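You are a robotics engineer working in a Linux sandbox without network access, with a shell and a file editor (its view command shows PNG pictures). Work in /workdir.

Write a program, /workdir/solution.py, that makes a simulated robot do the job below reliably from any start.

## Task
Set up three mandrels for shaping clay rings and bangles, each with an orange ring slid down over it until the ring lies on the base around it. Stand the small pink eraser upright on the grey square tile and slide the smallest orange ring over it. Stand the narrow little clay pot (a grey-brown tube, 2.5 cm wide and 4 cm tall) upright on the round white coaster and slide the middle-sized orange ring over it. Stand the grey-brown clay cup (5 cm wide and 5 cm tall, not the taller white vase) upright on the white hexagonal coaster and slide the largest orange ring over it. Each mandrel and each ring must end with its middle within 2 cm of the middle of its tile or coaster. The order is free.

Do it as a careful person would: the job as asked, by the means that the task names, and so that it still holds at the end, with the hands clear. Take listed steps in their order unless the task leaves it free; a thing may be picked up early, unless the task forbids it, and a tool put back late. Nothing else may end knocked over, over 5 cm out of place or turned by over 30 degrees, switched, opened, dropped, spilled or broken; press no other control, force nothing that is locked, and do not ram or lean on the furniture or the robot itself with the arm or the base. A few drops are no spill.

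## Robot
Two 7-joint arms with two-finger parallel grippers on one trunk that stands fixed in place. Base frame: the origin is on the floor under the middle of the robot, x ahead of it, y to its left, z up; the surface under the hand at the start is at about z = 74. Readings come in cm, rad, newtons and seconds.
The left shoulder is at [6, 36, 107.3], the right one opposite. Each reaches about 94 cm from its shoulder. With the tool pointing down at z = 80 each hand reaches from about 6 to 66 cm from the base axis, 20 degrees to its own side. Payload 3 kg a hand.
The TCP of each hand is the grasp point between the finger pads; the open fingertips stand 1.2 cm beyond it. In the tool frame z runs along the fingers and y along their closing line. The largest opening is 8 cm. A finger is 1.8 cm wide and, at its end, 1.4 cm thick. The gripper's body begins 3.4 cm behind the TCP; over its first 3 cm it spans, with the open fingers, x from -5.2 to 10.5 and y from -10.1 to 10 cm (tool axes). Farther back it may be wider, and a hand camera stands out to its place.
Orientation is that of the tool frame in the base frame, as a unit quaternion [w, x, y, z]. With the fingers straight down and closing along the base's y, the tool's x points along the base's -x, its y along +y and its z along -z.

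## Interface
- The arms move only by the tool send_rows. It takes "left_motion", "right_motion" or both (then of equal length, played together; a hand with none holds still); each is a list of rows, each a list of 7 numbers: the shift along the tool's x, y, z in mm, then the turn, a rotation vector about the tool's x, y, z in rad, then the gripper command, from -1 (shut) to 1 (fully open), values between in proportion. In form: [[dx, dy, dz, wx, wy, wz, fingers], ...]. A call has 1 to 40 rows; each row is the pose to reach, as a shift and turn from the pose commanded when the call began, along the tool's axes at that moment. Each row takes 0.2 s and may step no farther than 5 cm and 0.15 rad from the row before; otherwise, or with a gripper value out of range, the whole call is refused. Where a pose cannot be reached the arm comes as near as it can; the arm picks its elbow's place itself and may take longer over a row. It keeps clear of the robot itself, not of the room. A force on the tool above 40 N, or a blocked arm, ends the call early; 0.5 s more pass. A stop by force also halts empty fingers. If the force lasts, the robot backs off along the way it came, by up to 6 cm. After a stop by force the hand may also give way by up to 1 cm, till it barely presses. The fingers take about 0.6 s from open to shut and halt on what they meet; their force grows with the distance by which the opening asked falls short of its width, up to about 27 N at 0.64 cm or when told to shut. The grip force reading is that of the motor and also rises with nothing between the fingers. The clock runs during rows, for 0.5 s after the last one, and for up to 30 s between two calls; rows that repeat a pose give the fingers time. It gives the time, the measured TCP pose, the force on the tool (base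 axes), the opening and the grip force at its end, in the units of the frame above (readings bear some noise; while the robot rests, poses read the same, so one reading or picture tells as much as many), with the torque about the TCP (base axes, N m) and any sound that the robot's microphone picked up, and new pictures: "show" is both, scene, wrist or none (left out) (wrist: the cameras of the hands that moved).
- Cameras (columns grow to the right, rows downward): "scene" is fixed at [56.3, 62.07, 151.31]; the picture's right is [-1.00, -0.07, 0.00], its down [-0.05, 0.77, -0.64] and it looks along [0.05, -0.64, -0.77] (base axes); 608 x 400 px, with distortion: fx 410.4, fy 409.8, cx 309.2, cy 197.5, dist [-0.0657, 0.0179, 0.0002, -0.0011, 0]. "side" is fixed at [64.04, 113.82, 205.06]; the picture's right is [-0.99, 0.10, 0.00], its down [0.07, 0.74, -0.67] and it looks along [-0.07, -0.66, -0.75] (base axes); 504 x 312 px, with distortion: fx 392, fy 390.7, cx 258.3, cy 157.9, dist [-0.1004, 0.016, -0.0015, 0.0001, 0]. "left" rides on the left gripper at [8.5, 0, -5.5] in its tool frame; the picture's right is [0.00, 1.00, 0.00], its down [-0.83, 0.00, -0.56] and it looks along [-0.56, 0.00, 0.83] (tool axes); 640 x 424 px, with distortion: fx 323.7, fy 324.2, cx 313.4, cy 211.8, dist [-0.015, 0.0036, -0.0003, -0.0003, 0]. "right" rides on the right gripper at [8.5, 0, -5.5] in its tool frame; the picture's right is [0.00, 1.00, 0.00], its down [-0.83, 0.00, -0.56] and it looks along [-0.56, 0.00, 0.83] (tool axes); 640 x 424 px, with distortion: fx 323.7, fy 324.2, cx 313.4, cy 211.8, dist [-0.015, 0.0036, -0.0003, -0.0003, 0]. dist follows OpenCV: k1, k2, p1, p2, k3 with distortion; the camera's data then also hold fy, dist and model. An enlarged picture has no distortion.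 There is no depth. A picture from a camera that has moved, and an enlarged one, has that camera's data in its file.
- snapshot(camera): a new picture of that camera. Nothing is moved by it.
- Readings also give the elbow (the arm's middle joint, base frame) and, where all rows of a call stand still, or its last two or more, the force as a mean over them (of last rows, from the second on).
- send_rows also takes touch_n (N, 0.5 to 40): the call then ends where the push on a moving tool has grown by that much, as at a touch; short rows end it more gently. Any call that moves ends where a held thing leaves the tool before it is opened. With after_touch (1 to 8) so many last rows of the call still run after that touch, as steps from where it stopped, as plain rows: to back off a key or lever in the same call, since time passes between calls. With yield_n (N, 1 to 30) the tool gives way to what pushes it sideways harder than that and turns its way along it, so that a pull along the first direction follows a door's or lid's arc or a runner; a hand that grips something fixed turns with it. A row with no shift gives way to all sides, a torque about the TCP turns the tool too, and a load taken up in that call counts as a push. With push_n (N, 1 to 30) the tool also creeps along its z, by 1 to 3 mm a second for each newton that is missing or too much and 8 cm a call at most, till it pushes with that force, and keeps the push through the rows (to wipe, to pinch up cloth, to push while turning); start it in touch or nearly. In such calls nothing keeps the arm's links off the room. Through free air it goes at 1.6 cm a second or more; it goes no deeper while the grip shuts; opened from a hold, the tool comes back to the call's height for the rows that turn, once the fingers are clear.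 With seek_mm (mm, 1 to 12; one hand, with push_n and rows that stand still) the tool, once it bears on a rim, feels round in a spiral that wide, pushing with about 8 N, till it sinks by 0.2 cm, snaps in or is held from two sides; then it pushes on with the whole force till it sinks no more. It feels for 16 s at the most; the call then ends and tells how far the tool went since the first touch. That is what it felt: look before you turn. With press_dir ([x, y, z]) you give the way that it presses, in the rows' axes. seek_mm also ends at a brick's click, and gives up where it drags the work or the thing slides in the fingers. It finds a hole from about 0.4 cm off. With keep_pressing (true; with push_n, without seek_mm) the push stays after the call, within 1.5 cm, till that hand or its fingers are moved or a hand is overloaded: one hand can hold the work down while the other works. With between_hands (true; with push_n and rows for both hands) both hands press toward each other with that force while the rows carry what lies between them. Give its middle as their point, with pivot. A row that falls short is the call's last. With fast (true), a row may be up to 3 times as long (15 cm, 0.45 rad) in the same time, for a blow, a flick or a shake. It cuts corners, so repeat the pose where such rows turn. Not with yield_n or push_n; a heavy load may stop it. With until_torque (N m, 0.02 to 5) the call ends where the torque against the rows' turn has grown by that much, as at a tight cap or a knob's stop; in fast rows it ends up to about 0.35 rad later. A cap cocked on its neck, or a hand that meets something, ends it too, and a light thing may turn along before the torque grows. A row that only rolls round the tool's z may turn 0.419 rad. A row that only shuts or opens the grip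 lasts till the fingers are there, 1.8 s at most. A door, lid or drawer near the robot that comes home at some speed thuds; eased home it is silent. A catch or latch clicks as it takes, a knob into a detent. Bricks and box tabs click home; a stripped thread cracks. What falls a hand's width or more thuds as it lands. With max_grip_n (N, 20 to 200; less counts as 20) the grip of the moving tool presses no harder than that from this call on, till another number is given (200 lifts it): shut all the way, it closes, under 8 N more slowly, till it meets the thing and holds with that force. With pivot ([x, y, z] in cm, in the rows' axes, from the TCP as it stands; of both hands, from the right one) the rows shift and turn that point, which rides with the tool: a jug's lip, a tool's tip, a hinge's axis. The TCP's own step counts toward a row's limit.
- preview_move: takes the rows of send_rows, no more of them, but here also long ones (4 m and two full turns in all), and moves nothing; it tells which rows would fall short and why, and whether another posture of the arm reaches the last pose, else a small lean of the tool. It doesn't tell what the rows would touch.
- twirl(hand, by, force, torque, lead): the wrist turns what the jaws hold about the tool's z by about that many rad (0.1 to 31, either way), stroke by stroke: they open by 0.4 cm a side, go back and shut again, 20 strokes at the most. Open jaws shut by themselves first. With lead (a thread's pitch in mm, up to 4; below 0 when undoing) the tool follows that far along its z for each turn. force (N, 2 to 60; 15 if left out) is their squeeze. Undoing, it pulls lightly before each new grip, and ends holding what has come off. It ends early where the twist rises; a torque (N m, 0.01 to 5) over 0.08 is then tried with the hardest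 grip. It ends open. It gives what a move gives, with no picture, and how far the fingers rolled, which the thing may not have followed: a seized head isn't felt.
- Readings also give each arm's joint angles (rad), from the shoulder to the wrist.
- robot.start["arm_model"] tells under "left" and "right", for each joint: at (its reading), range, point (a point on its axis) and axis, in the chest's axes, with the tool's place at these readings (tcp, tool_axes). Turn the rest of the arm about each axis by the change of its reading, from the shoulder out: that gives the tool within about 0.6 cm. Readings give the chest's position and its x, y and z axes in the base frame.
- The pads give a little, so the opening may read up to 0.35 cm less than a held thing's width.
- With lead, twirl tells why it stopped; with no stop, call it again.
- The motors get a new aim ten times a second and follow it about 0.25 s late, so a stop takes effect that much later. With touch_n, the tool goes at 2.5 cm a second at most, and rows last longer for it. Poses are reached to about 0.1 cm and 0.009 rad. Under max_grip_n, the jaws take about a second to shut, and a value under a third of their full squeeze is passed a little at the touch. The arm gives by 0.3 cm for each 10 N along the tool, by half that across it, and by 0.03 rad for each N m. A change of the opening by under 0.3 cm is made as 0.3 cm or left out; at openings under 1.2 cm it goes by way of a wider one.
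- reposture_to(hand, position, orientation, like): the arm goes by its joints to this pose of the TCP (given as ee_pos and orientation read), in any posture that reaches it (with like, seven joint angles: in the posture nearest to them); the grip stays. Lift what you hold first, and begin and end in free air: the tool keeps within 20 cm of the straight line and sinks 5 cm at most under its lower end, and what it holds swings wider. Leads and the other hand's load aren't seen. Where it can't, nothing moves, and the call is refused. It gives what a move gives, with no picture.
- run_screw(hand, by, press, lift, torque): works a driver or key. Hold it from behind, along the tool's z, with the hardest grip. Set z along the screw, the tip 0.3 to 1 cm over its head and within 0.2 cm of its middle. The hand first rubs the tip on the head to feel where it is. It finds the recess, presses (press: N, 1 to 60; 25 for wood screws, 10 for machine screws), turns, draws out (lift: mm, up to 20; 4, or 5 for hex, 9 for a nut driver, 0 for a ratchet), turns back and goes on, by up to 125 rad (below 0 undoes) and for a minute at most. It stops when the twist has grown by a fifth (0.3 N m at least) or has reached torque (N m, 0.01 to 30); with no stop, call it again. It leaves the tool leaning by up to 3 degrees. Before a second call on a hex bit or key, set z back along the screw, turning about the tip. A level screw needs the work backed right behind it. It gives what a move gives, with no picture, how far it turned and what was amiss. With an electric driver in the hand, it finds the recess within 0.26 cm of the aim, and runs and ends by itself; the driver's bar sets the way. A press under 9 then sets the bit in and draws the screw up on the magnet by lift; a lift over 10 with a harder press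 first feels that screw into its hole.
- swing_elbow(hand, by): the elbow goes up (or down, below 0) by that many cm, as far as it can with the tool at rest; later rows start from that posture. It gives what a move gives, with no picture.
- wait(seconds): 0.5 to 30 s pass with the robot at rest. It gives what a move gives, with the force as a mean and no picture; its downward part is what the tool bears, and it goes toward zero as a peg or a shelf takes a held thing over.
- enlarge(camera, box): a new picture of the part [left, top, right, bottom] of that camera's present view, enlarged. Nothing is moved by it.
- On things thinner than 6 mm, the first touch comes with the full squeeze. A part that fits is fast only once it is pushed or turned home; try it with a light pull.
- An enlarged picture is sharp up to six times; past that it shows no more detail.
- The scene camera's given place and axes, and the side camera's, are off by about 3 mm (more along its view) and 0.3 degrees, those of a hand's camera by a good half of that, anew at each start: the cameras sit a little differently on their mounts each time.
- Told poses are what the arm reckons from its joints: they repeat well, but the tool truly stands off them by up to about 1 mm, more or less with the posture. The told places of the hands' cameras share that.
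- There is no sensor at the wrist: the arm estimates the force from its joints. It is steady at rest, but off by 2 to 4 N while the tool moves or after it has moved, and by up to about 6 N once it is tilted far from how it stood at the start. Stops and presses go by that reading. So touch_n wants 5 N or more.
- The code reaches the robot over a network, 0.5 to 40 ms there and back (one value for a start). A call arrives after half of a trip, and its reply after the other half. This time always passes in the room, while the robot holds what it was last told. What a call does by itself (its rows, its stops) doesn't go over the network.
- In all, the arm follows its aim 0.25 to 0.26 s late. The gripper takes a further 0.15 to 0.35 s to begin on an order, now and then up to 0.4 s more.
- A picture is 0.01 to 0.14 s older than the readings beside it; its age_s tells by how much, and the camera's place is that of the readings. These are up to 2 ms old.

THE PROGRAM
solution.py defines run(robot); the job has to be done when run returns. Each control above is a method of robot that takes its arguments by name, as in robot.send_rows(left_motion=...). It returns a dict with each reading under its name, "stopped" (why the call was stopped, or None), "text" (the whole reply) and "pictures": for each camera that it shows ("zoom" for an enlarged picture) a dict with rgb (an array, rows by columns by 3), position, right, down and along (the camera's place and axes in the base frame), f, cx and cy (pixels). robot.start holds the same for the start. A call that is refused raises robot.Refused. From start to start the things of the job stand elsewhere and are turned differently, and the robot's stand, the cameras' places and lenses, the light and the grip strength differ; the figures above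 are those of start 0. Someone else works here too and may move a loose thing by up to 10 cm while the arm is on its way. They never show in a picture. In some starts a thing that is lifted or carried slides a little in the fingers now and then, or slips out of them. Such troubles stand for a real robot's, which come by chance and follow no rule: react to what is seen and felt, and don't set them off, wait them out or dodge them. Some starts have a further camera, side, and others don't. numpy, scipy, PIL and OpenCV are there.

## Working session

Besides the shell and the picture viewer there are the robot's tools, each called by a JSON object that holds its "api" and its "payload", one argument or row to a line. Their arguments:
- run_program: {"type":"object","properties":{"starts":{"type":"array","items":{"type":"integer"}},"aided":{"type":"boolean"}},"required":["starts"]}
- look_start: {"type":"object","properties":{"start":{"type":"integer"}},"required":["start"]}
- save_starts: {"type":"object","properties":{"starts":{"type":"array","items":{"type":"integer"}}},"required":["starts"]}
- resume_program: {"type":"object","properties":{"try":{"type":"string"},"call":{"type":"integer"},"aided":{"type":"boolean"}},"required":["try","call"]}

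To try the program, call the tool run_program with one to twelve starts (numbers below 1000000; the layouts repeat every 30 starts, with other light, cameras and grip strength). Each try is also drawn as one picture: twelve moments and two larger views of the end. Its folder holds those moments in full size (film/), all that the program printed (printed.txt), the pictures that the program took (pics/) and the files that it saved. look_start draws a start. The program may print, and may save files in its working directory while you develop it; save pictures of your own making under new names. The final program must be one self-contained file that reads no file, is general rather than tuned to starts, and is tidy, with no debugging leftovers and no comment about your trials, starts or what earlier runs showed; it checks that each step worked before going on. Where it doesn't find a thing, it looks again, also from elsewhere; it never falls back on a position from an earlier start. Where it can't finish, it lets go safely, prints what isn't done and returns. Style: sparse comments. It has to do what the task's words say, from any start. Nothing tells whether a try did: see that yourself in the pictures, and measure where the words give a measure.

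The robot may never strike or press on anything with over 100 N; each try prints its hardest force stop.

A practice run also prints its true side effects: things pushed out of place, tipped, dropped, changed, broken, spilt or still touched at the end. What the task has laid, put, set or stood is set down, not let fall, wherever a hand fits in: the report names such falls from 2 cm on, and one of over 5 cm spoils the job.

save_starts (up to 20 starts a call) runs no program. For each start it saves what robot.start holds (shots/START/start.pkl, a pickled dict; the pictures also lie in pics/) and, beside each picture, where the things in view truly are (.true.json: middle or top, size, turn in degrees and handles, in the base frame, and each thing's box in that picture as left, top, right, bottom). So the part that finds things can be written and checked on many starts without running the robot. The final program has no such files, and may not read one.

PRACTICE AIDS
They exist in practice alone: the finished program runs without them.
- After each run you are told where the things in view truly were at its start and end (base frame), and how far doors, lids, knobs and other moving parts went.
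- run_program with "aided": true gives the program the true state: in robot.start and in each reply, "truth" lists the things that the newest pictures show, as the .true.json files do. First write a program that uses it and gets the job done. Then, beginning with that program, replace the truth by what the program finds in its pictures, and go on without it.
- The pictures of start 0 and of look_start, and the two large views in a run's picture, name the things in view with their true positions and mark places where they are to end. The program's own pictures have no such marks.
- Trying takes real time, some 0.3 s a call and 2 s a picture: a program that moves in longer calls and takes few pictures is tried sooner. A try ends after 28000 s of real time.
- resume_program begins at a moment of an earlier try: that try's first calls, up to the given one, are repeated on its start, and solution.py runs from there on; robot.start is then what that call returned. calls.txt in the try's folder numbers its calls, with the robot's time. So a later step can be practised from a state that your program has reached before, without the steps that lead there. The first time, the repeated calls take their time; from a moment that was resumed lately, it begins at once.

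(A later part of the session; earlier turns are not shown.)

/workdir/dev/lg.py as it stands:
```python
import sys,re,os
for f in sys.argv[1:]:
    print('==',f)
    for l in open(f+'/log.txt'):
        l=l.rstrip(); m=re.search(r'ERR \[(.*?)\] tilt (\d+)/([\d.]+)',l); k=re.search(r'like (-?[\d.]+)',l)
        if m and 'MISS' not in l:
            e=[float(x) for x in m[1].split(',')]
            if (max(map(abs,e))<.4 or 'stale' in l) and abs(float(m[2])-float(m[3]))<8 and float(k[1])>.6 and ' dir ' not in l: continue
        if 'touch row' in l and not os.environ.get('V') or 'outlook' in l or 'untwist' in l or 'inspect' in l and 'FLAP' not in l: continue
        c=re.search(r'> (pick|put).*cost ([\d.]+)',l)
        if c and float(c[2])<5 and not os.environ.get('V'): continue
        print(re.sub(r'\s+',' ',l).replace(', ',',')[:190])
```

{"api": "run_program", "payload": {
  "starts": [400,402,403,409],
  "aided": true
}}

```text
start 400: the program ran to its end; ended at 568 s after 372 calls; force stops 0; side effects: none; picture: runs/026_start400/film.png
truly, at the start (base frame, cm): pink eraser middle [49.3, -13.7, 75.2], turned 180.0 degrees; damp clay tile middle [57.1, -15.8, 74.3], turned 101.0 degrees; small shaping ring middle [66.0, 10.0, 75.0], turned -90.0 degrees; tall clay pot middle [42.9, 10.2, 76.1], turned -154.0 degrees; round clay coaster middle [53.0, 0.5, 74.3], turned -90.0 degrees; medium shaping ring middle [65.3, 16.0, 75.0], turned 8.0 degrees; damp clay cup middle [33.9, -32.0, 76.5], turned 50.0 degrees; hexagonal clay coaster middle [64.5, 0.6, 74.3], turned -158.0 degrees; large shaping ring middle [65.2, 24.5, 75.0], turned 31.0 degrees; near side flap middle [53.9, -22.6, 87.1], turned to 78.0 degrees (shut -90.0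, open 78.0); back end flap middle [69.2, -31.1, 88.3], turned to 48.0 degrees (shut -90.0, open 48.0); far side flap middle [55.8, -40.7, 89.4], turned to 26.0 degrees (shut -90.0, open 26.0); front end flap middle [41.8, -34.1, 89.2], turned to 22.0 degrees (shut -90.0, open 22.0); packing paper middle [63.7, -34.2, 81.2], its own corners [[63.0, -28.4, 74.4], [61.1, -37.9, 74.4], [61.1, -38.0, 85.9], [63.5, -28.2, 86.8]], 11% lying open; cardboard box middle [54.9, -32.7, 80.2], turned -84.0 degrees; clay chiminea middle [36.5, 18.5, 79.2], turned -106.0 degrees
truly, at the end (base frame, cm): pink eraser middle [57.1, -14.2, 75.9], turned -129.0 degrees; damp clay tile middle [57.1, -15.9, 74.3], turned 101.0 degrees; small shaping ring middle [57.2, -14.4, 75.7], turned -89.0 degrees; tall clay pot middle [53.0, 0.7, 76.7], turned 81.0 degrees; round clay coaster middle [53.0, 0.5, 74.3], turned -90.0 degrees; medium shaping ring middle [52.2, 0.7, 75.7], turned -64.0 degrees; damp clay cup middle [64.6, 0.6, 77.2], turned 110.0 degrees; hexagonal clay coaster middle [64.6, 0.6, 74.3], turned -157.0 degrees; large shaping ring middle [64.7, 0.6, 75.7], turned 21.0 degrees; art brush middle [64.0, 65.6, 86.6], turned -72.0 degrees; art brush middle [65.0, 66.3, 86.6], turned -40.0 degrees; art brush middle [65.5, 67.9, 86.6], turned 8.0 degrees; art brush middle [64.8, 69.0, 86.4], turned 5.0 degrees; far side flap middle [55.8, -40.7, 89.4], turned to 26.0 degrees (shut -90.0, open 26.0); brush jar middle [63.3, 67.6, 81.5], turned -90.0 degrees; wooden modelling spatula middle [46.5, 63.3, 74.2], turned 0.0 degrees
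truly, parts that move: near side flap turns from -90 (shut) to 78 (open) degrees: 78 at the start, 78 to 78 on the way, 78 at the end; back end flap turns from -90 (shut) to 48 (open) degrees: 48 at the start, 48 to 48 on the way, 48 at the end; far side flap turns from -90 (shut) to 26 (open) degrees: 26 at the start, 26 to 26 on the way, 26 at the end; front end flap turns from -90 (shut) to 22 (open) degrees: 22 at the start, 22 to 22 on the way, 22 at the end
Trying again: injected.
Trying again: the hand met something on its way down.
Trying again: injected.
Trying again: injected.
Trying again: injected.
Trying again: injected.
Trying again: injected.
Trying again: injected.

start 402: the program ran to its end; ended at 829 s after 507 calls; force stops 0; side effects: tall pot tipped; picture: runs/026_start402/film.png
truly, at the start (base frame, cm): pink eraser middle [31.1, -29.1, 75.2], turned 36.0 degrees; damp clay tile middle [58.5, -17.7, 74.3], turned 127.0 degrees; small shaping ring middle [61.0, 10.0, 75.0], turned -90.0 degrees; tall clay pot middle [32.2, 9.0, 76.1], turned -90.0 degrees; round clay coaster middle [48.0, 0.5, 74.3], turned -90.0 degrees; medium shaping ring middle [61.0, 18.0, 75.0], turned -90.0 degrees; damp clay cup middle [26.0, -11.0, 76.6], turned -90.0 degrees; hexagonal clay coaster middle [45.3, -16.8, 74.3], turned 76.0 degrees; large shaping ring middle [60.5, 25.9, 75.0], turned 168.0 degrees; near side flap middle [48.9, -22.6, 87.1], turned to 78.0 degrees (shut -90.0, open 78.0); back end flap middle [64.2, -31.1, 88.3], turned to 48.0 degrees (shut -90.0, open 48.0); far side flap middle [50.8, -40.7, 89.4], turned to 26.0 degrees (shut -90.0, open 26.0); packing paper middle [58.7, -34.2, 81.2], its own corners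 [[58.0, -28.4, 74.4], [56.1, -37.9, 74.4], [56.1, -38.0, 85.9], [58.5, -28.2, 86.8]], 11% lying open; front end flap middle [36.8, -34.1, 89.2], turned to 22.0 degrees (shut -90.0, open 22.0); cardboard box middle [49.9, -32.7, 80.2], turned -84.0 degrees; clay pack middle [51.1, -32.5, 77.4], turned -83.0 degrees
truly, at the end (base frame, cm): pink eraser middle [58.4, -16.3, 75.9], turned 45.0 degrees; damp clay tile middle [58.5, -17.8, 74.3], turned 127.0 degrees; small shaping ring middle [58.6, -16.7, 75.7], turned -41.0 degrees; tall clay pot middle [48.1, 0.6, 76.7], turned -26.0 degrees; round clay coaster middle [48.0, 0.5, 74.3], turned -90.0 degrees; medium shaping ring middle [48.3, 0.6, 75.7], turned -88.0 degrees; damp clay cup middle [48.3, -16.7, 77.2], turned -100.0 degrees; hexagonal clay coaster middle [48.3, -17.2, 74.3], turned 76.0 degrees; large shaping ring middle [48.5, -17.1, 75.7], turned 126.0 degrees; art brush middle [59.0, 65.6, 86.6], turned -72.0 degrees; art brush middle [60.0, 66.3, 86.6], turned -40.0 degrees; art brush middle [60.5, 67.9, 86.6], turned 8.0 degrees; art brush middle [59.8, 69.0, 86.4], turned 5.0 degrees; far side flap middle [50.8, -40.7, 89.4], turned to 26.0 degrees (shut -90.0, open 26.0); brush jar middle [58.3, 67.6, 81.5], turned -90.0 degrees; wooden modelling spatula middle [41.5, 63.3, 74.2], turned 0.0 degrees
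truly, parts that move: near side flap turns from -90 (shut) to 78 (open) degrees: 78 at the start, 78 to 78 on the way, 78 at the end; back end flap turns from -90 (shut) to 48 (open) degrees: 48 at the start, 48 to 48 on the way, 48 at the end; far side flap turns from -90 (shut) to 26 (open) degrees: 26 at the start, 26 to 26 on the way, 26 at the end; front end flap turns from -90 (shut) to 22 (open) degrees: 22 at the start, 22 to 22 on the way, 22 at the end
Trying again: injected.
Trying again: injected.
Trying again: injected.
Trying again: injected.
Trying again: injected.
Trying again: injected.
Trying again: the hexagonal coaster is not where it was.
Trying again: injected.

start 403: the program ran to its end; ended at 842 s after 551 calls; force stops 0; side effects: none; picture: runs/026_start403/film.png
truly, at the start (base frame, cm): pink eraser middle [36.1, -33.4, 75.2], turned 16.0 degrees; damp clay tile middle [60.5, -16.0, 74.3], turned 80.0 degrees; small shaping ring middle [61.1, 4.0, 75.0], turned -155.0 degrees; tall clay pot middle [44.3, 6.7, 76.1], turned 173.0 degrees; round clay coaster middle [53.0, 0.5, 74.3], turned -90.0 degrees; medium shaping ring middle [67.3, 6.5, 75.0], turned 94.0 degrees; damp clay cup middle [48.8, -16.3, 76.5], turned -100.0 degrees; hexagonal clay coaster middle [66.7, -3.9, 74.3], turned 99.0 degrees; large shaping ring middle [64.7, 19.4, 75.0], turned -76.0 degrees; near side flap middle [53.9, -22.6, 87.1], turned to 78.0 degrees (shut -90.0, open 78.0); front end flap middle [41.8, -34.1, 89.2], turned to 22.0 degrees (shut -90.0, open 22.0); far side flap middle [55.8, -40.7, 89.4], turned to 26.0 degrees (shut -90.0, open 26.0); back end flap middle [69.2, -31.0, 88.3], turned to 48.0 degrees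 (shut -90.0, open 48.0); clay chiminea middle [36.5, 18.5, 79.2], turned -106.0 degrees; sandpaper middle [52.8, 16.9, 74.5], its own corners [[47.7, 22.5, 74.8], [49.0, 7.2, 74.0], [60.7, 12.8, 74.2], [55.3, 26.6, 75.5]], 100% lying open; steel modelling tool middle [45.6, 13.1, 74.3], turned 91.0 degrees
truly, at the end (base frame, cm): pink eraser middle [60.4, -14.5, 75.9], turned -135.0 degrees; damp clay tile middle [60.4, -16.0, 74.3], turned 80.0 degrees; small shaping ring middle [60.5, -14.8, 75.7], turned -22.0 degrees; tall clay pot middle [53.2, 0.5, 76.7], turned 96.0 degrees; round clay coaster middle [53.0, 0.5, 74.3], turned -90.0 degrees; medium shaping ring middle [53.1, 0.5, 75.7], turned 118.0 degrees; damp clay cup middle [66.8, -3.9, 77.2], turned -141.0 degrees; hexagonal clay coaster middle [66.7, -3.9, 74.3], turned 99.0 degrees; large shaping ring middle [66.8, -3.9, 75.7], turned -15.0 degrees; art brush middle [64.0, 65.7, 86.6], turned -72.0 degrees; art brush middle [65.0, 66.3, 86.6], turned -40.0 degrees; art brush middle [64.8, 69.0, 86.4], turned 5.0 degrees; art brush middle [65.5, 68.0, 86.6], turned 8.0 degrees; far side flap middle [55.8, -40.7, 89.4], turned to 26.0 degrees (shut -90.0, open 26.0); brush jar middle [63.3, 67.6, 81.5], turned -90.0 degrees; wooden modelling spatula middle [46.5, 63.3, 74.2], turned 0.0 degrees
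truly, parts that move: near side flap turns from -90 (shut) to 78 (open) degrees: 78 at the start, 78 to 78 on the way, 78 at the end; front end flap turns from -90 (shut) to 22 (open) degrees: 22 at the start, 22 to 22 on the way, 22 at the end; far side flap turns from -90 (shut) to 26 (open) degrees: 26 at the start, 26 to 26 on the way, 26 at the end; back end flap turns from -90 (shut) to 48 (open) degrees: 48 at the start, 48 to 48 on the way, 48 at the end
Trying again: injected.
Trying again: injected.
Trying again: injected.
Trying again: the clay pot is not where it was.
Trying again: the clay pot is not where it was.
Trying again: injected.
Trying again: injected.
Trying again: the hand was stopped on its way.
Trying again: the hexagonal coaster is not where it was.
Trying again: the hexagonal coaster is not where it was.
Trying again: the hexagonal coaster is not where it was.
Trying again: injected.

start 409: the program ran to its end; ended at 678 s after 440 calls; force stops 0; side effects: none; picture: runs/026_start409/film.png
truly, at the start (base frame, cm): pink eraser middle [51.0, -13.0, 75.2], turned -168.0 degrees; damp clay tile middle [63.9, -12.0, 74.3], turned 39.0 degrees; small shaping ring middle [70.7, 11.2, 75.0], turned -69.0 degrees; tall clay pot middle [48.1, 13.6, 76.1], turned 121.0 degrees; round clay coaster middle [58.0, 0.5, 74.3], turned -90.0 degrees; medium shaping ring middle [69.5, 18.4, 75.0], turned -118.0 degrees; damp clay cup middle [38.2, -35.1, 76.5], turned 109.0 degrees; hexagonal clay coaster middle [70.4, 0.0, 74.3], turned -171.0 degrees; large shaping ring middle [69.0, 27.0, 75.0], turned -90.0 degrees; near side flap middle [58.9, -22.6, 87.1], turned to 78.0 degrees (shut -90.0, open 78.0); back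 end flap middle [74.2, -31.1, 88.3], turned to 48.0 degrees (shut -90.0, open 48.0); far side flap middle [60.8, -40.7, 89.4], turned to 26.0 degrees (shut -90.0, open 26.0); front end flap middle [46.8, -34.1, 89.2], turned to 22.0 degrees (shut -90.0, open 22.0); packing paper middle [68.7, -34.2, 81.2], its own corners [[68.0, -28.4, 74.4], [66.1, -37.9, 74.4], [66.1, -38.0, 85.9], [68.5, -28.2, 86.8]], 11% lying open; cardboard box middle [59.9, -32.7, 80.2], turned -84.0 degrees; clay pack middle [61.1, -32.5, 77.4], turned -83.0 degrees
truly, at the end (base frame, cm): pink eraser middle [64.1, -11.6, 75.9], turned -163.0 degrees; damp clay tile middle [64.2, -10.5, 74.3], turned 36.0 degrees; small shaping ring middle [64.2, -11.7, 75.7], turned -129.0 degrees; tall clay pot middle [58.1, 0.5, 76.7], turned 33.0 degrees; round clay coaster middle [58.0, 0.5, 74.3], turned -90.0 degrees; medium shaping ring middle [58.0, 0.5, 75.7], turned -115.0 degrees; damp clay cup middle [70.5, 0.0, 77.2], turned 78.0 degrees; hexagonal clay coaster middle [70.4, 0.0, 74.3], turned -171.0 degrees; large shaping ring middle [70.2, -0.2, 75.7], turned -99.0 degrees; art brush middle [69.0, 65.6, 86.6], turned -72.0 degrees; art brush middle [70.0, 66.2, 86.6], turned -40.0 degrees; art brush middle [69.8, 69.0, 86.4], turned 5.0 degrees; art brush middle [70.5, 67.9, 86.6], turned 8.0 degrees; far side flap middle [60.8, -40.7, 89.4], turned to 26.0 degrees (shut -90.0, open 26.0); clay roller middle [40.5, 63.0, 76.5], turned -90.0 degrees; front end flap middle [46.8, -34.1, 89.2], turned to 22.0 degrees (shut -90.0, open 22.0)
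truly, parts that move: near side flap turns from -90 (shut) to 78 (open) degrees: 78 at the start, 78 to 78 on the way, 78 at the end; back end flap turns from -90 (shut) to 48 (open) degrees: 48 at the start, 48 to 48 on the way, 48 at the end; far side flap turns from -90 (shut) to 26 (open) degrees: 26 at the start, 26 to 26 on the way, 26 at the end; front end flap turns from -90 (shut) to 22 (open) degrees: 22 at the start, 22 to 22 on the way, 22 at the end
Trying again: the pink eraser is not where it was.
Trying again: injected.
Trying again: the hand met something on its way down.
Trying again: injected.
Trying again: injected.
Trying again: injected.
Trying again: injected.
Trying again: injected.
Trying again: injected.
```

```bash
cd /workdir; python3 dev/lg.py runs/026_start402 runs/026_start403; grep -h "touch row" runs/026*/log.txt | awk '{print $6}' | sort -n | tr '\n' ' '
```

```text
== runs/026_start402
[0 0s] > survey
[38 35s] > pick eraser left [30.82,-28.95,75.88,-30.0,-17.0] aside 3 cost 15.7
[45 77s] find eraser 1 eraser@[30.96,-29.02,75.2] like 0.52 ERR [-0.14,0.08,0.0] tilt 0/0
[47 80s] find eraser 1 eraser@[30.99,-28.99,75.2] like 0.34 ERR [-0.11,0.11,0.0] tilt 0/0
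[50 85s] load [0.07,-0.08,0.64] up -17 w 1.45 like 0.37 ERR [-0.11,0.01,-0.1] tilt 0/0
[78 124s] INJECT eraser [42.7 -9.8] 48
[86 138s] PRINT Trying again: injected.
[86 138s] > look_round [42.92,-10.2,81.55,-69.99,14.41]
[94 146s] find eraser 3 eraser@[42.94,-10.56,74.86] ax[0.32,-0.95,0.0] like 1.00 ERR [-0.06,0.14,0.06] tilt 90/90 dir -71/19.0
[97 177s] find eraser 1 eraser@[42.93,-10.58,74.86] ax[0.32,-0.95,0.0] like 0.98 ERR [-0.07,0.12,0.06] tilt 90/90 dir -71/19.0
[99 180s] find eraser 1 eraser@[42.94,-10.62,74.86] ax[0.33,-0.95,0.0] like 0.86 ERR [-0.06,0.08,0.06] tilt 90/90 dir -71/19.0
[102 184s] load [0.05,0.01,0.79] up -92 w 1.45 like 1.01 ERR [-0.08,-0.0,-0.13] tilt 92/90 dir -71/19.0
[108 192s] load [0.05,0.01,0.79] up -92 w 1.45 like 0.68 ERR [-0.07,0.03,-0.15] tilt 90/88 dir 179/-89.0
[110 194s] load [0.05,0.01,0.79] up -92 w 1.45 like 0.51 ERR [-0.1,-0.03,-0.13] tilt 90/88 dir 180/-88.0
[113 197s] load [0.11,-0.02,0.68] up -94 w 1.45 like 0.71 ERR [-0.01,0.01,-0.06] tilt 91/88 dir 180/-88.0
[116 201s] find eraser 1 eraser@[38.83,-7.44,74.86] ax[-1.0,0.01,0.0] like 0.96 ERR [-0.07,0.06,0.06] tilt 90/90 dir 180/-90.0
[116 201s] > pick eraser left [38.49,-7.44,75.67,-180.43,42.0] aside 0 cost 5.5
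[119 232s] find eraser 1 eraser@[38.88,-7.45,74.86] ax[-1.0,0.02,0.0] like 1.15 ERR [-0.02,0.05,0.06] tilt 90/90 dir 179/-90.0
[121 235s] find eraser 1 eraser@[38.93,-7.43,74.86] ax[-1.0,-0.01,0.0] like 1.10 ERR [0.03,0.07,0.06] tilt 90/90 dir -179/-90.0
[124 239s] load [-0.22,0.02,0.94] up -48 w 1.45 like 0.55 ERR [0.03,-0.03,0.06] tilt 90/90 dir 180/-90.0
[125 240s] > put goal(tile,None,[0.0,1.1]) left [58.32,-15.66,76.64,-90.0,-38.0] aside 3 cost 9.3
[132 249s] find tile 1 tile@[58.36,-17.46,74.35] like 0.56 ERR [-0.14,0.24,0.05] tilt 0/0
[175 315s] INJECT small [ 41.6 -11.8] 10
[182 326s] PRINT Trying again: injected.
[182 326s] > look_round [41.62,-11.69,81.63,-100.2,-24.58]
[199 353s] > put goal(tile,eraser,[0.0,0.0]) left [58.34,-16.16,76.66,-90.0,-39.0] aside 3 cost 14.9
[226 395s] INJECT pot [37. 7.9] 60
[234 409s] PRINT Trying again: injected.
[234 409s] > look_round [38.03,7.99,82.23,9.8,51.21]
[242 417s] find pot 3 pot@[37.77,7.79,75.2] ax[-1.0,-0.09,0.0] like 0.81 ERR [-0.13,-0.01,-0.1] tilt 90/89 dir -175/98.0
[254 447s] find pot 1 pot@[37.78,7.79,75.2] ax[-1.0,-0.09,0.0] like 0.81 ERR [-0.12,-0.01,-0.1] tilt 90/89 dir -175/98.0
[256 450s] find pot 1 pot@[37.78,7.85,75.2] ax[-1.0,-0.09,0.0] like 0.83 ERR [-0.12,0.05,-0.1] tilt 90/89 dir -175/98.0
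[259 454s] load [0.01,-0.03,0.78] up -28 w 3.92 like 0.83 ERR [-0.12,0.05,-0.1] tilt 90/89 dir -175/99.0
[265 462s] load [-0.11,0.03,0.77] up -28 w 3.92 like 0.84 ERR [-0.1,0.02,-0.07] tilt 90/89 dir 90/3.0
[267 465s] load [-0.11,0.03,0.77] up -28 w 3.92 like 0.76 ERR [-0.15,0.01,-0.13] tilt 90/89 dir 90/3.0
[270 468s] load [-0.11,0.03,0.77] up -28 w 3.92 like 0.93 ERR [-0.04,0.05,-0.14] tilt 90/89 dir 90/3.0
[273 471s] find pot 1 pot@[38.43,-7.53,75.2] ax[-0.05,1.0,0.0] like 0.93 ERR [-0.07,0.07,0.0] tilt 90/91 dir 93/1.0
[273 471s] > pick pot right [38.37,-6.39,75.64,93.07,50.0] aside 0 cost 5.4
[284 493s] find pot 1 pot@[38.47,-7.52,75.2] ax[-0.02,1.0,0.0] like 1.01 ERR [-0.03,0.08,0.0] tilt 90/91 dir 91/1.0
[286 496s] find pot 1 pot@[38.46,-7.54,75.2] ax[0.01,1.0,0.0] like 0.93 ERR [-0.04,0.06,0.0] tilt 90/91 dir 89/1.0
[289 500s] load [0.26,0.22,1.33] up -36 w 2.29 like 0.56 ERR [-0.28,0.05,-0.03] tilt 86/91 dir 93/3.0
[296 509s] load [0.27,0.03,1.4] up -41 w 2.29 like 0.94 ERR [-0.11,0.11,-0.03] tilt 4/177 dir 110/-26.0
[296 509s] find round 1 round@[47.92,0.7,74.35] like 0.47 ERR [-0.08,0.2,0.05] tilt 0/0
[298 512s] load [0.34,-0.03,1.39] up -40 w 2.29 like 1.06 ERR [0.02,0.12,-0.01] tilt 4/177 dir 109/-25.0
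[301 514s] load [0.58,-0.03,1.28] up -42 w 2.29 like 0.95 ERR [0.02,-0.18,-0.06] tilt 5/177 dir 109/-25.0
[304 518s] find pot 1 pot@[48.14,0.33,76.67] like 0.29 ERR [0.04,-0.27,-0.03] tilt 0/180 dir 0/-26.0
[319 542s] INJECT middle [54.3 11.5] -9
[325 552s] PRINT Trying again: injected.
[325 552s] > look_round [54.23,11.58,81.69,-40.04,-8.4]
[342 572s] find pot 1 pot@[48.22,0.55,76.67] like 0.31 ERR [0.12,-0.05,-0.03] tilt 0/180 dir 0/-26.0
[344 575s] refine pot like 1 ERR [0.1,0.09,-0.03] tilt 0/180 dir 0/-26.0
[362 604s] INJECT cup [ 41.6 -13.7] 60
[373 623s] PRINT Trying again: injected.
[373 623s] > look_round [41.99,-12.49,83.82,70.31,26.33]
[382 632s] find cup 3 cup@[39.62,-11.93,76.42] ax[0.55,0.84,0.0] like 0.97 ERR [-0.08,0.07,0.02] tilt 90/88 dir 57/134.0
[385 641s] find cup 1 cup@[39.57,-11.99,76.42] ax[0.55,0.84,0.0] like 0.95 ERR [-0.13,0.01,0.02] tilt 90/88 dir 57/134.0
[387 643s] TRUTH MOVED hex [45.3,-16.8,74.3] -> [48.3,-17.2,74.3] tilt 0 yaw 76.0 76.0
[387 643s] find cup 1 cup@[39.62,-12.01,76.42] ax[0.54,0.84,0.0] like 0.56 ERR [-0.08,-0.01,0.02] tilt 90/88 dir 57/134.0
[390 648s] load [0.92,0.04,1.44] up -40 w 4.73 like 0.44 ERR [-0.08,-0.01,0.02] tilt 90/88 dir 57/134.0
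[391 649s] INJECT cup [ 41.8 -13.8] 60
[397 659s] PRINT Trying again: injected.
[397 659s] > look_round [44.0,-10.06,83.9,59.88,19.75]
[404 666s] find cup 3 cup@[42.92,-11.8,76.42] ax[0.54,0.84,0.0] like 0.92 ERR [-0.18,0.0,0.02] tilt 90/88 dir 58/135.0
[404 666s] > pick cup left [43.81,-10.39,76.64,57.53,50.0] aside 0 cost 7.7
[407 674s] find cup 1 cup@[42.94,-11.84,76.42] ax[0.51,0.86,0.0] like 0.83 ERR [-0.16,-0.04,0.02] tilt 90/88 dir 59/135.0
[409 677s] find cup 1 cup@[42.94,-11.92,76.42] ax[0.51,0.86,0.0] like 0.55 ERR [-0.16,-0.12,0.02] tilt 90/88 dir 59/135.0
[412 681s] load [0.84,-0.02,1.43] up -42 w 4.73 like 0.62 ERR [-0.11,-0.14,-0.07] tilt 92/88 dir 58/135.0
[413 682s] > put goal(hex,None,[0.0,0.4]) left [45.18,-16.07,79.01,-90.0,-38.0] aside 3 cost 5.1
[420 693s] PRINT Trying again: the hexagonal coaster is not where it was.
[420 693s] > look_round [45.16,-16.69,74.35]
[426 700s] load [0.84,-0.02,1.43] up -42 w 4.73 like 0.52 ERR [-0.05,0.1,-0.1] tilt 64/60 dir -91/-71.0
[429 704s] load [0.86,-0.02,1.47] up -41 w 4.73 like 0.87 ERR [-0.07,0.04,-0.24] tilt 41/38 dir -91/-77.0
[432 707s] load [0.86,-0.02,1.47] up -41 w 4.73 like 0.99 ERR [-0.01,0.06,-0.24] tilt 41/38 dir -91/-78.0
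[432 707s] > put goal(hex,None,[0.0,0.4]) left [48.3,-16.44,78.91,-110.0,-42.0] aside 3 cost 12.2
[455 748s] INJECT large [53.1 -4.4] 10
[462 760s] PRINT Trying again: injected.
[462 760s] > look_round [53.2,-4.49,82.21,-80.12,-23.82]
[470 768s] > pick large left [53.15,-4.36,76.04,-80.0,-34.0] aside 0 cost 6.6
[480 787s] > put goal(hex,cup,[0.0,0.0]) left [48.28,-16.6,77.48,-90.0,-36.0] aside 3 cost 14.6
[484 792s] find cup 1 cup@[48.26,-16.79,77.2] like 0.28 ERR [-0.04,-0.09,-0.0] tilt 0/0
[498 813s] find pot 1 pot@[48.05,0.67,76.67] like 0.72 ERR [-0.05,0.07,-0.03] tilt 0/180 dir 0/-26.0
[501 818s] > leave
[507 829s] END
== runs/026_start403
[0 0s] > survey
[37 35s] > pick eraser left [35.94,-33.37,75.87,-20.0,-24.0] aside 3 cost 16.4
[49 83s] load [0.03,-0.01,0.66] up -24 w 1.48 like 0.49 ERR [0.1,-0.13,-0.04] tilt 0/1
[50 84s] INJECT eraser [ 57.8 -12.9] 60
[60 104s] PRINT Trying again: injected.
[60 104s] > look_round [57.95,-12.49,81.33,59.8,36.12]
[68 112s] find eraser 3 eraser@[56.99,-10.48,74.86] ax[0.89,-0.46,0.0] like 0.96 ERR [0.09,-0.08,0.06] tilt 90/90 dir -28/-118.0
[68 112s] > pick eraser left [57.06,-10.36,75.67,62.32,24.0] aside 0 cost 6.0
[71 145s] find eraser 1 eraser@[56.95,-10.48,74.86] ax[0.89,-0.46,0.0] like 0.97 ERR [0.05,-0.08,0.06] tilt 90/90 dir -28/-118.0
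[73 148s] find eraser 1 eraser@[56.96,-10.5,74.86] ax[0.89,-0.46,0.0] like 0.86 ERR [0.06,-0.1,0.06] tilt 90/90 dir -28/-118.0
[76 152s] load [-0.18,0.03,0.79] up 101 w 2.17 like 0.56 ERR [-0.04,0.0,-0.04] tilt 90/91 dir -28/-118.0
[84 163s] load [-0.18,0.03,0.79] up 101 w 2.17 like 0.83 ERR [0.02,-0.06,0.0] tilt 90/91 dir -180/90.0
[86 166s] load [-0.18,0.03,0.79] up 101 w 2.17 like 0.89 ERR [-0.01,-0.06,0.01] tilt 90/91 dir 180/89.0
[89 168s] load [-0.18,0.03,0.79] up 101 w 2.17 like 0.90 ERR [0.02,-0.12,-0.06] tilt 90/91 dir 180/89.0
[92 171s] find eraser 1 eraser@[45.2,-5.73,74.86] ax[-1.0,0.01,0.0] like 1.09 ERR [0.0,-0.23,-0.04] tilt 90/90 dir 179/90.0
[92 171s] > pick eraser left [44.87,-5.73,75.67,-180.58,42.0] aside 0 cost 5.8
[96 182s] find eraser 1 eraser@[45.2,-5.59,74.86] ax[-1.0,-0.03,0.0] like 1.22 ERR [-0.0,-0.09,-0.04] tilt 90/90 dir -178/90.0
[98 185s] find eraser 1 eraser@[45.18,-5.59,74.86] ax[-1.0,-0.02,0.0] like 1.16 ERR [-0.02,-0.09,-0.04] tilt 90/90 dir -179/90.0
[101 189s] load [-0.35,0.03,0.85] up -48 w 1.5 like 0.48 ERR [-0.02,-0.09,-0.04] tilt 90/90 dir 179/90.0
[102 190s] > put goal(tile,None,[0.0,1.1]) left [60.54,-14.13,76.48,-90.0,-38.0] aside 0 cost 7.2
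[108 199s] find tile 1 tile@[60.37,-16.0,74.35] like 0.47 ERR [-0.03,-0.0,0.05] tilt 0/0
[116 208s] find eraser 1 eraser@[60.38,-14.9,75.9] like 0.87 ERR [-0.02,-0.4,-0.0] tilt 0/0
[126 221s] INJECT small [59.5 1.9] 11
[135 236s] PRINT Trying again: injected.
[135 236s] > look_round [59.49,1.86,81.55,-0.09,-19.23]
[175 290s] INJECT pot [48.7 5.4] 48
[181 301s] PRINT Trying again: injected.
[181 301s] > look_round [49.49,4.83,82.5,-40.07,47.99]
[188 307s] find pot 3 pot@[49.81,4.14,75.2] ax[0.72,-0.69,0.0] like 0.76 ERR [0.01,-0.16,-0.4] tilt 90/75 dir -44/-161.0
[188 307s] > pick pot right [50.58,3.41,75.68,136.46,-31.0] aside 0 cost 7.2
[200 332s] find pot 1 pot@[49.72,4.19,75.2] ax[0.68,-0.73,0.0] like 0.49 ERR [-0.08,-0.11,-0.4] tilt 90/75 dir -47/-161.0
[202 335s] find pot 1 None MISS like 0.08 ERR [-0.08,-0.11,-0.4] tilt 90/75 dir -47/-161.0
[202 335s] PRINT Trying again: the clay pot is not where it was.
[203 338s] > look_round [49.72,4.19,75.2]
[210 345s] find pot 3 pot@[49.78,4.38,75.2] ax[0.77,-0.64,0.0] like 0.76 ERR [-0.02,0.08,-0.4] tilt 90/75 dir -40/-161.0
[210 345s] > pick pot left [50.59,3.71,75.68,-219.81,-31.0] aside 0 cost 7.8
[224 370s] find pot 1 pot@[49.6,4.31,75.2] ax[0.71,-0.71,0.0] like 0.44 ERR [-0.2,0.01,-0.4] tilt 90/75 dir -45/-161.0
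[226 372s] find pot 1 None MISS like -0.12 ERR [-0.2,0.01,-0.4] tilt 90/75 dir -45/-161.0
[226 372s] PRINT Trying again: the clay pot is not where it was.
[227 375s] > look_round [49.6,4.31,75.2]
[235 384s] find pot 3 pot@[49.59,4.34,75.2] ax[0.7,-0.71,0.0] like 0.70 ERR [-0.21,0.04,-0.4] tilt 90/75 dir -45/-161.0
[235 384s] > pick pot left [50.37,3.55,75.67,-45.29,42.0] aside 0 cost 8.1
[240 393s] find pot 1 pot@[49.62,4.38,75.2] ax[0.74,-0.68,0.0] like 0.77 ERR [-0.18,0.08,-0.4] tilt 90/75 dir -43/-161.0
[242 396s] find pot 1 pot@[49.66,4.38,75.2] ax[0.75,-0.66,0.0] like 0.70 ERR [-0.14,0.08,-0.4] tilt 90/75 dir -42/-161.0
[245 400s] load [0.52,-0.04,0.96] up -41 w 2.47 like 0.84 ERR [-0.01,-0.02,-0.28] tilt 83/75 dir -45/-164.0
[251 408s] load [0.52,-0.04,0.96] up -41 w 2.47 like 0.58 ERR [-0.13,-0.3,-0.13] tilt 3/5
[253 410s] load [0.52,-0.04,0.96] up -41 w 2.47 like 0.49 ERR [-0.12,-0.29,-0.17] tilt 3/5
[256 413s] load [0.52,-0.04,0.96] up -41 w 2.47 like 0.58 ERR [-0.09,-0.34,-0.13] tilt 3/5
[269 430s] INJECT middle [57.7 6.4] 9
[275 440s] PRINT Trying again: injected.
[275 440s] > look_round [57.92,6.47,81.73,-10.02,8.87]
[328 523s] INJECT cup [ 52. -13.7] 48
[337 541s] PRINT Trying again: injected.
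[337 541s] > look_round [53.99,-10.21,84.05,59.89,23.71]
[344 547s] find cup 3 cup@[52.9,-11.0,76.42] ax[0.5,0.86,0.0] like 0.88 ERR [0.1,-0.1,0.02] tilt 90/89 dir 60/-23.0
[350 560s] find cup 1 cup@[52.76,-10.96,76.42] ax[0.48,0.88,0.0] like 0.76 ERR [-0.04,-0.06,0.02] tilt 90/89 dir 61/-23.0
[352 562s] find cup 1 cup@[52.72,-10.96,76.42] ax[0.49,0.87,0.0] like 0.69 ERR [-0.08,-0.06,0.02] tilt 90/89 dir 61/-23.0
[355 566s] load [-1.12,-0.06,1.06] up 54 w 4.73 like 0.60 ERR [-0.06,0.01,0.13] tilt 92/89 dir 60/-21.0
[356 568s] INJECT cup [60. -4.6] -60
[357 570s] send_rows start {} stopped in row 4 (left hand): the held thing left the tool; the commanded pose is now the measured one
[357 570s] PRINT Trying again: the hand was stopped on its way.
[357 570s] > look_round [54.35,-9.11,80.26,-111.21,-34.48]
[365 578s] find cup 3 None MISS
[365 578s] > survey
[409 627s] find cup 18 cup@[53.8,-9.23,76.42] ax[0.43,0.9,0.0] like 0.88 ERR [0.0,-0.13,0.02] tilt 90/89 dir 65/-23.0
[415 666s] find cup 1 cup@[53.71,-9.32,76.42] ax[0.43,0.9,0.0] like 0.82 ERR [-0.09,-0.22,0.02] tilt 90/89 dir 65/-23.0
[417 668s] find cup 1 cup@[53.66,-9.31,76.42] ax[0.41,0.91,0.0] like 0.62 ERR [-0.14,-0.21,0.02] tilt 90/89 dir 65/-23.0
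[420 672s] load [-1.16,-0.02,1.11] up 59 w 4.71 like 0.40 ERR [-0.04,-0.21,-0.08] tilt 90/89 dir 65/-22.0
[421 673s] > put goal(hex,None,[0.0,0.0]) left [66.54,-4.01,79.02,-160.0,53.5] aside 0 cost 6.2
[427 681s] find hex 1 None MISS like 0.00 ERR [0.03,-0.02,0.05] tilt 0/0
[427 681s] PRINT Trying again: the hexagonal coaster is not where it was.
[427 681s] > look_round [66.73,-3.92,74.35]
[430 684s] load [-1.16,-0.02,1.11] up 59 w 4.67 like 0.54 ERR [-0.02,-0.01,-0.09] tilt 37/36 dir 0/-29.0
[432 686s] load [-1.16,-0.02,1.11] up 59 w 4.67 like 0.52 ERR [0.01,-0.07,-0.13] tilt 37/36 dir 0/-29.0
[435 689s] load [-1.16,-0.02,1.11] up 59 w 4.67 like 0.44 ERR [-0.04,0.0,-0.08] tilt 37/36 dir -0/-29.0
[435 689s] > put goal(hex,None,[0.0,0.0]) left [66.57,-3.93,79.18,-190.0,49.5] aside 0 cost 16.3
[439 694s] load [-1.16,-0.02,1.11] up 59 w 4.67 like 0.53 ERR [0.0,-0.08,-0.14] tilt 10/9
[439 694s] find hex 1 None MISS like 0.00 ERR [-0.04,-0.03,0.05] tilt 0/0
[439 694s] PRINT Trying again: the hexagonal coaster is not where it was.
[439 694s] > look_round [66.66,-3.93,74.35]
[441 696s] load [-1.16,-0.02,1.11] up 59 w 4.65 like 0.50 ERR [-0.04,-0.05,-0.13] tilt 37/36 dir -0/-29.0
[443 698s] load [-0.99,-0.02,1.03] up 61 w 4.63 like 0.59 ERR [0.02,-0.09,0.05] tilt 39/36 dir -0/-25.0
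[446 701s] load [-0.99,-0.02,1.03] up 61 w 4.62 like 0.56 ERR [-0.09,-0.1,0.1] tilt 39/36 dir 0/-25.0
[446 701s] > put goal(hex,None,[0.0,0.0]) left [66.25,-4.12,78.6,-160.0,62.0] aside 0 cost 23.4
[449 705s] find hex 1 None MISS like 0.00 ERR [-0.04,-0.05,0.05] tilt 0/0
[449 705s] PRINT Trying again: the hexagonal coaster is not where it was.
[449 705s] > look_round [66.66,-3.95,74.35]
[452 708s] load [-0.99,-0.02,1.03] up 61 w 4.62 like 0.70 ERR [-0.01,-0.05,0.12] tilt 39/36 dir 30/5.0
[454 710s] load [-0.99,-0.02,1.03] up 61 w 4.62 like 0.62 ERR [-0.04,-0.03,0.11] tilt 39/36 dir -0/-25.0
[457 713s] load [-0.99,-0.02,1.03] up 61 w 4.62 like 0.58 ERR [-0.06,-0.01,0.12] tilt 39/36 dir 0/-25.0
[457 713s] > put goal(None,None,[43.5,-8.5]) left [43.81,-8.36,78.04,20.0,57.5] aside 0 cost 5.8
[502 773s] INJECT large [61. 16.5] -6
[508 782s] PRINT Trying again: injected.
[508 782s] > look_round [60.85,16.5,81.91,10.12,-5.54]
[545 830s] > leave
[551 842s] END
6 6 6 6 6 6 6 6 6 6 6 18 22 
```

```bash
cd /workdir; python3 dev/lg.py runs/026_start400 runs/026_start409 | grep -v "] load" | cut -c1-150; grep -h "touch row" runs/026*/log.txt | head -20; cat dev/show.py; grep -h "> put goal(hex,None\|> put goal(round,None\|> put goal(tile,None" runs/0[12]*/log.txt | awk -F'[][]' '{split($6,a,","); print a[5]}' | sort -n | uniq -c | tr '\n' ' '
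```

```text
== runs/026_start400
[0 0s] > survey
[48 77s] INJECT eraser [ 51.4 -11. ] 48
[57 93s] PRINT Trying again: injected.
[57 93s] > look_round [51.54,-10.52,81.51,60.23,28.8]
[64 100s] find eraser 3 eraser@[53.01,-10.67,74.86] ax[0.53,0.85,0.0] like 1.00 ERR [-0.09,0.03,0.06] tilt 90/90 dir 58/-34.0
[64 100s] > pick eraser left [53.16,-10.43,75.68,-122.03,-31.0] aside 0 cost 6.6
[71 115s] find eraser 1 eraser@[53.04,-10.72,74.86] ax[0.56,0.83,0.0] like 0.80 ERR [-0.06,-0.02,0.06] tilt 90/90 dir 56/-34.0
[73 118s] find eraser 1 eraser@[53.03,-10.79,74.86] ax[0.55,0.83,0.0] like 0.72 ERR [-0.07,-0.09,0.06] tilt 90/90 dir 57/-34.0
[74 120s] send_rows pick {'touch_n': 9} stopped in row 6 (left hand): the force on the tool changed by as much as was asked; the commanded pose now li
[74 120s] PRINT Trying again: the hand met something on its way down.
[75 122s] > look_round [53.18,-10.55,75.68,-122.03,-31.0]
[83 130s] find eraser 3 eraser@[53.12,-10.66,74.86] ax[0.56,0.83,0.0] like 1.07 ERR [0.02,0.04,0.06] tilt 90/90 dir 56/-34.0
[83 130s] > pick eraser left [53.3,-10.38,75.67,55.98,42.0] aside 0 cost 7.6
[88 168s] find eraser 1 eraser@[53.09,-10.6,74.86] ax[0.55,0.84,0.0] like 1.05 ERR [-0.01,0.1,0.06] tilt 90/90 dir 57/-34.0
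[90 170s] find eraser 1 eraser@[53.08,-10.62,74.86] ax[0.55,0.84,0.0] like 0.97 ERR [-0.02,0.08,0.06] tilt 90/90 dir 57/-34.0
[94 175s] > put goal(tile,None,[0.0,1.1]) left [57.19,-13.3,76.6,-100.0,-38.0] aside 0 cost 6.8
[101 185s] find tile 1 tile@[57.07,-15.62,74.35] like 0.36 ERR [-0.03,0.18,0.05] tilt 0/0
[119 208s] INJECT small [59.2 -5.2] -4
[125 218s] PRINT Trying again: injected.
[125 218s] > look_round [59.03,-5.07,81.45,-39.94,-20.92]
[163 267s] INJECT pot [45.6 7.4] 48
[169 278s] PRINT Trying again: injected.
[169 278s] > look_round [46.39,6.76,82.54,-39.79,47.94]
[176 284s] find pot 3 pot@[47.16,7.15,75.2] ax[0.85,-0.53,0.0] like 0.86 ERR [0.06,0.05,0.0] tilt 90/89 dir -32/-128.0
[178 289s] find pot 1 pot@[47.13,7.2,75.2] ax[0.85,-0.52,0.0] like 0.88 ERR [0.03,0.1,0.0] tilt 90/89 dir -31/-128.0
[180 291s] find pot 1 pot@[47.14,7.13,75.2] ax[0.84,-0.53,0.0] like 0.92 ERR [0.04,0.03,0.0] tilt 90/89 dir -32/-128.0
[199 314s] find pot 1 pot@[53.04,0.61,76.67] like 0.18 ERR [-0.06,-0.09,-0.03] tilt 0/0
[210 330s] INJECT middle [52.9 0.7] -12
[217 340s] PRINT Trying again: injected.
[217 340s] > look_round [52.69,0.91,81.74,-49.76,-12.06]
[224 347s] > pick cup left [33.79,-31.9,78.05,-10.0,-9.0] aside 3 cost 10.2
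[233 363s] INJECT cup [55.2 -8.4] 48
[242 378s] PRINT Trying again: injected.
[242 378s] > look_round [56.02,-7.51,84.07,50.33,38.86]
[249 384s] find cup 3 cup@[57.1,-6.64,76.42] ax[0.68,0.73,0.0] like 0.82 ERR [-0.3,-0.24,0.12] tilt 90/90 dir 47/139.0
[249 384s] > pick cup left [58.18,-5.48,76.72,-132.83,-31.0] aside 0 cost 6.6
[257 398s] find cup 1 cup@[57.26,-6.53,76.42] ax[0.66,0.75,0.0] like 0.81 ERR [-0.14,-0.13,0.12] tilt 90/90 dir 49/139.0
[259 401s] find cup 1 cup@[57.3,-6.57,76.42] ax[0.67,0.74,0.0] like 0.61 ERR [-0.1,-0.17,0.12] tilt 90/90 dir 48/139.0
[263 406s] INJECT cup [59.6 -0.8] -60
[270 418s] PRINT Trying again: injected.
[270 418s] > look_round [58.69,0.05,83.91,-39.99,-0.8]
[272 420s] TRUTH MOVED middle [53.1,0.2,75.7] -> [52.2,0.7,75.7] tilt 1 yaw -53.0 -64.0
[276 423s] find cup 3 cup@[65.11,12.83,76.42] ax[-0.78,0.62,0.0] like 0.85 ERR [0.11,0.03,0.12] tilt 90/90 dir 142/-127.0
[276 423s] > pick cup right [63.8,13.87,76.64,141.55,50.0] aside 0 cost 9.5
[289 450s] find cup 1 cup@[64.99,12.77,76.42] ax[-0.79,0.61,0.0] like 0.76 ERR [-0.01,-0.03,0.12] tilt 90/90 dir 142/-127.0
[291 452s] find cup 1 cup@[64.97,12.8,76.42] ax[-0.78,0.63,0.0] like 0.66 ERR [-0.03,-0.0,0.12] tilt 90/90 dir 141/-127.0
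[325 501s] INJECT large [60.7 25.9] -8
[332 512s] PRINT Trying again: injected.
[332 512s] > look_round [60.59,26.0,81.93,-39.83,-7.68]
[367 558s] > leave
[372 568s] END
== runs/026_start409
[0 0s] > survey
[42 70s] TRUTH MOVED eraser [51.0,-13.0,75.2] -> [51.8,-19.0,75.2] tilt 0 yaw -168.0 -170.0
[42 70s] PRINT Trying again: the pink eraser is not where it was.
[42 70s] > look_round [51.0,-12.93,75.2]
[45 74s] TRUTH MOVED eraser [51.8,-19.0,75.2] -> [51.9,-20.6,75.2] tilt 0 yaw -170.0 -171.0
[50 79s] > pick eraser left [51.93,-20.3,75.84,-100.0,-34.0] aside 5 cost 16.0
[62 102s] INJECT eraser [ 59. -13.1] 60
[71 119s] PRINT Trying again: injected.
[71 119s] > look_round [62.81,-8.56,81.41,49.96,25.34]
[78 126s] find eraser 3 eraser@[59.47,-13.14,74.86] ax[0.56,0.83,0.0] like 0.88 ERR [-0.13,0.06,-0.34] tilt 90/67 dir 56/-19.0
[78 126s] > pick eraser left [59.63,-12.91,75.68,-124.27,-31.0] aside 3 cost 8.3
[85 149s] find eraser 1 eraser@[59.57,-13.16,74.86] ax[0.61,0.79,0.0] like 0.47 ERR [-0.03,0.04,-0.34] tilt 90/67 dir 53/-19.0
[87 152s] find eraser 1 eraser@[59.35,-13.34,74.86] ax[0.56,0.83,0.0] like 0.54 ERR [-0.25,-0.14,-0.34] tilt 90/67 dir 56/-19.0
[88 156s] send_rows pick {'touch_n': 9} stopped in row 10 (left hand): the force on the tool changed by as much as was asked; the commanded pose now l
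[88 156s] PRINT Trying again: the hand met something on its way down.
[89 158s] > look_round [59.51,-13.11,75.68,-124.27,-31.0]
[97 167s] find eraser 3 eraser@[59.59,-13.19,74.86] ax[0.61,0.8,0.0] like 1.00 ERR [-0.01,0.01,-0.34] tilt 90/67 dir 53/-19.0
[97 167s] > pick eraser left [59.79,-12.92,75.67,52.67,42.0] aside 3 cost 9.8
[103 200s] find eraser 1 eraser@[59.44,-13.24,74.86] ax[0.56,0.83,0.0] like 0.90 ERR [-0.16,-0.04,-0.34] tilt 90/67 dir 56/-19.0
[105 202s] find eraser 1 eraser@[59.49,-13.22,74.86] ax[0.54,0.84,0.0] like 0.89 ERR [-0.11,-0.02,-0.34] tilt 90/67 dir 57/-19.0
[108 207s] TRUTH MOVED tile [63.9,-12.1,74.3] -> [63.4,-11.7,74.3] tilt 0 yaw 39.0 37.0
[109 208s] > put goal(tile,None,[0.0,0.0]) left [63.8,-10.7,76.55,-90.0,-38.0] aside 0 cost 7.3
[115 217s] TRUTH MOVED tile [63.4,-11.7,74.3] -> [64.2,-10.5,74.3] tilt 0 yaw 37.0 36.0
[115 217s] find tile 1 tile@[63.86,-11.64,74.35] like 0.04 ERR [-0.34,-1.14,0.05] tilt 0/0
[117 220s] refine tile like 1 ERR [-0.24,-1.05,0.05] tilt 0/0
[132 239s] INJECT small [64.9 -1.1] -1
[138 250s] PRINT Trying again: injected.
[138 250s] > look_round [64.87,-1.01,81.3,-39.79,-10.05]
[173 294s] INJECT pot [52.2 10. ] 60
[181 308s] PRINT Trying again: injected.
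[181 308s] > look_round [52.03,8.97,82.12,-100.28,60.04]
[188 315s] find pot 3 pot@[51.84,9.64,75.2] ax[-0.17,-0.99,0.0] like 1.05 ERR [-0.06,0.04,0.0] tilt 90/89 dir -100/-7.0
[188 315s] > pick pot left [51.65,8.51,75.64,-99.76,50.0] aside 0 cost 5.6
[191 321s] find pot 1 pot@[51.91,9.71,75.2] ax[-0.15,-0.99,0.0] like 1.05 ERR [0.01,0.11,0.0] tilt 90/89 dir -99/-7.0
[193 323s] find pot 1 pot@[51.9,9.65,75.2] ax[-0.15,-0.99,0.0] like 0.97 ERR [-0.0,0.05,0.0] tilt 90/89 dir -99/-7.0
[211 345s] find pot 1 pot@[58.04,0.54,76.67] like 0.19 ERR [-0.06,0.04,-0.03] tilt 0/0
[221 358s] INJECT middle [62.6 11.8] 8
[227 368s] PRINT Trying again: injected.
[227 368s] > look_round [62.68,11.71,81.7,-40.11,8.31]
[253 400s] > pick cup left [38.11,-34.98,78.03,-10.0,-17.0] aside 0 cost 12.4
[263 414s] INJECT cup [ 50.8 -16. ] 48
[271 429s] PRINT Trying again: injected.
[271 429s] > look_round [52.37,-12.25,84.19,69.99,30.73]
[279 437s] find cup 3 None MISS
[279 437s] > survey
[325 488s] find cup 18 cup@[52.84,-13.4,76.42] ax[0.35,0.94,0.0] like 0.89 ERR [0.04,0.0,0.22] tilt 90/88 dir 69/161.0
[330 525s] find cup 1 cup@[52.81,-13.5,76.42] ax[0.37,0.93,0.0] like 0.78 ERR [0.01,-0.1,0.22] tilt 90/88 dir 68/161.0
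[332 528s] find cup 1 cup@[52.74,-13.65,76.42] ax[0.34,0.94,0.0] like 0.68 ERR [-0.06,-0.25,0.22] tilt 90/88 dir 70/161.0
[336 533s] INJECT cup [55.4 -7.7] 48
[344 545s] PRINT Trying again: injected.
[344 545s] > look_round [56.07,-8.36,84.31,-39.77,-2.28]
[395 615s] INJECT large [65.2 13. ] 2
[401 625s] PRINT Trying again: injected.
[401 625s] > look_round [65.18,12.91,81.68,-39.88,1.57]
[434 667s] find hex 1 None MISS like 0.04 ERR [0.14,0.03,0.05] tilt 0/0
[434 667s] > leave
[440 678s] END
[195 311s]    touch row 6 6
[61 100s]    touch row 6 6
[159 292s]    touch row 6 6
[269 468s]    touch row 6 6
[300 514s]    touch row 6 6
[346 580s]    touch row 18 18
[441 724s]    touch row 6 6
[88 168s]    touch row 5 6
[112 204s]    touch row 6 6
[255 413s]    touch row 6 6
[467 729s]    touch row 6 6
[531 813s]    touch row 21 22
[375 588s]    touch row 6 6
from off import *
run=sys.argv[1]; L=pickle.load(open(f'runs/{run}/log.pkl','rb')); ims=[]
for n in map(int,sys.argv[2:]):
    l=min((l for l in L if 'n' in l),key=lambda l:abs(l['n']-n)); v=mkview(l); im=v.rgb.copy(); st=l['st']; h=l['cam']; o=np.array(st[h+'_ee_pos']); R=quat(st[h+'_orientation']); v.eye=o+R@l['mount']
    ths=[Thing(**t) for t in l['things'].values()]+([Thing(**l['load']).carried(o,R)] if l['load'] else [])
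    for t in ths:
        if unit(t.centre-v.eye)@v.matrix[2]>.5:
            for p,w,c in edges(t,v.eye,v.project,0):
                for x in v.project(p): cv2.circle(im,tuple(map(int,x)),1,(0,255,0),-1)
    cv2.putText(im,str(l['n']),(5,20),0,.7,(255,255,255),2); ims.append(im)
ims+=[0*ims[0]]*(len(ims)%2)
cv2.imwrite('dev/m1.png',np.vstack([np.hstack(ims[i:i+2]) for i in range(0,len(ims),2)])[...,::-1])
      2  -42.0       1  -39.12       7  -38.0       1  -36.41       1  -36.0       1  -35.43       1  -35.25       1  -34.93       1  -34.74       1  -34.6       1  -34.4       1  -34.34       1  -34.13       1  -34.03       1  -34.0       1  -32.76       1  -30.1       1  -29.52       1  -25.98       1  -25.89       1  -24.08       1  -24.02       1  -21.24       1  -17.12       1  -17.01       1  -17.0       1  -16.88       1  -16.79       1  -12.97       1  -11.89       1  -11.88       1  -10.99       1  -9.13       1  -9.04       1  -9.01       1  -9.0       1  -8.89       1  -8.84       1  -8.72       1  -8.71       1  -8.69       1  -8.42       1  -7.58       1  -7.23       1  -7.11       1  -6.98       1  -4.0       1  -1.19       1  -0.65       1  -0.46       1  -0.38       1  -0.29       1  -0.23       1  -0.11       1  -0.09       1  -0.08       1  -0.06      34        2  0.0       1  0.07       1  0.11       1  0.15       1  0.21       1  0.31       2  0.34       1  1.78       1  2.23       1  2.88       1  3.16       1  3.55       1  3.92       1  11.7       1  12.36       1  23.93       1  38.33       1  49.5       1  53.5       1  62.0 
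```

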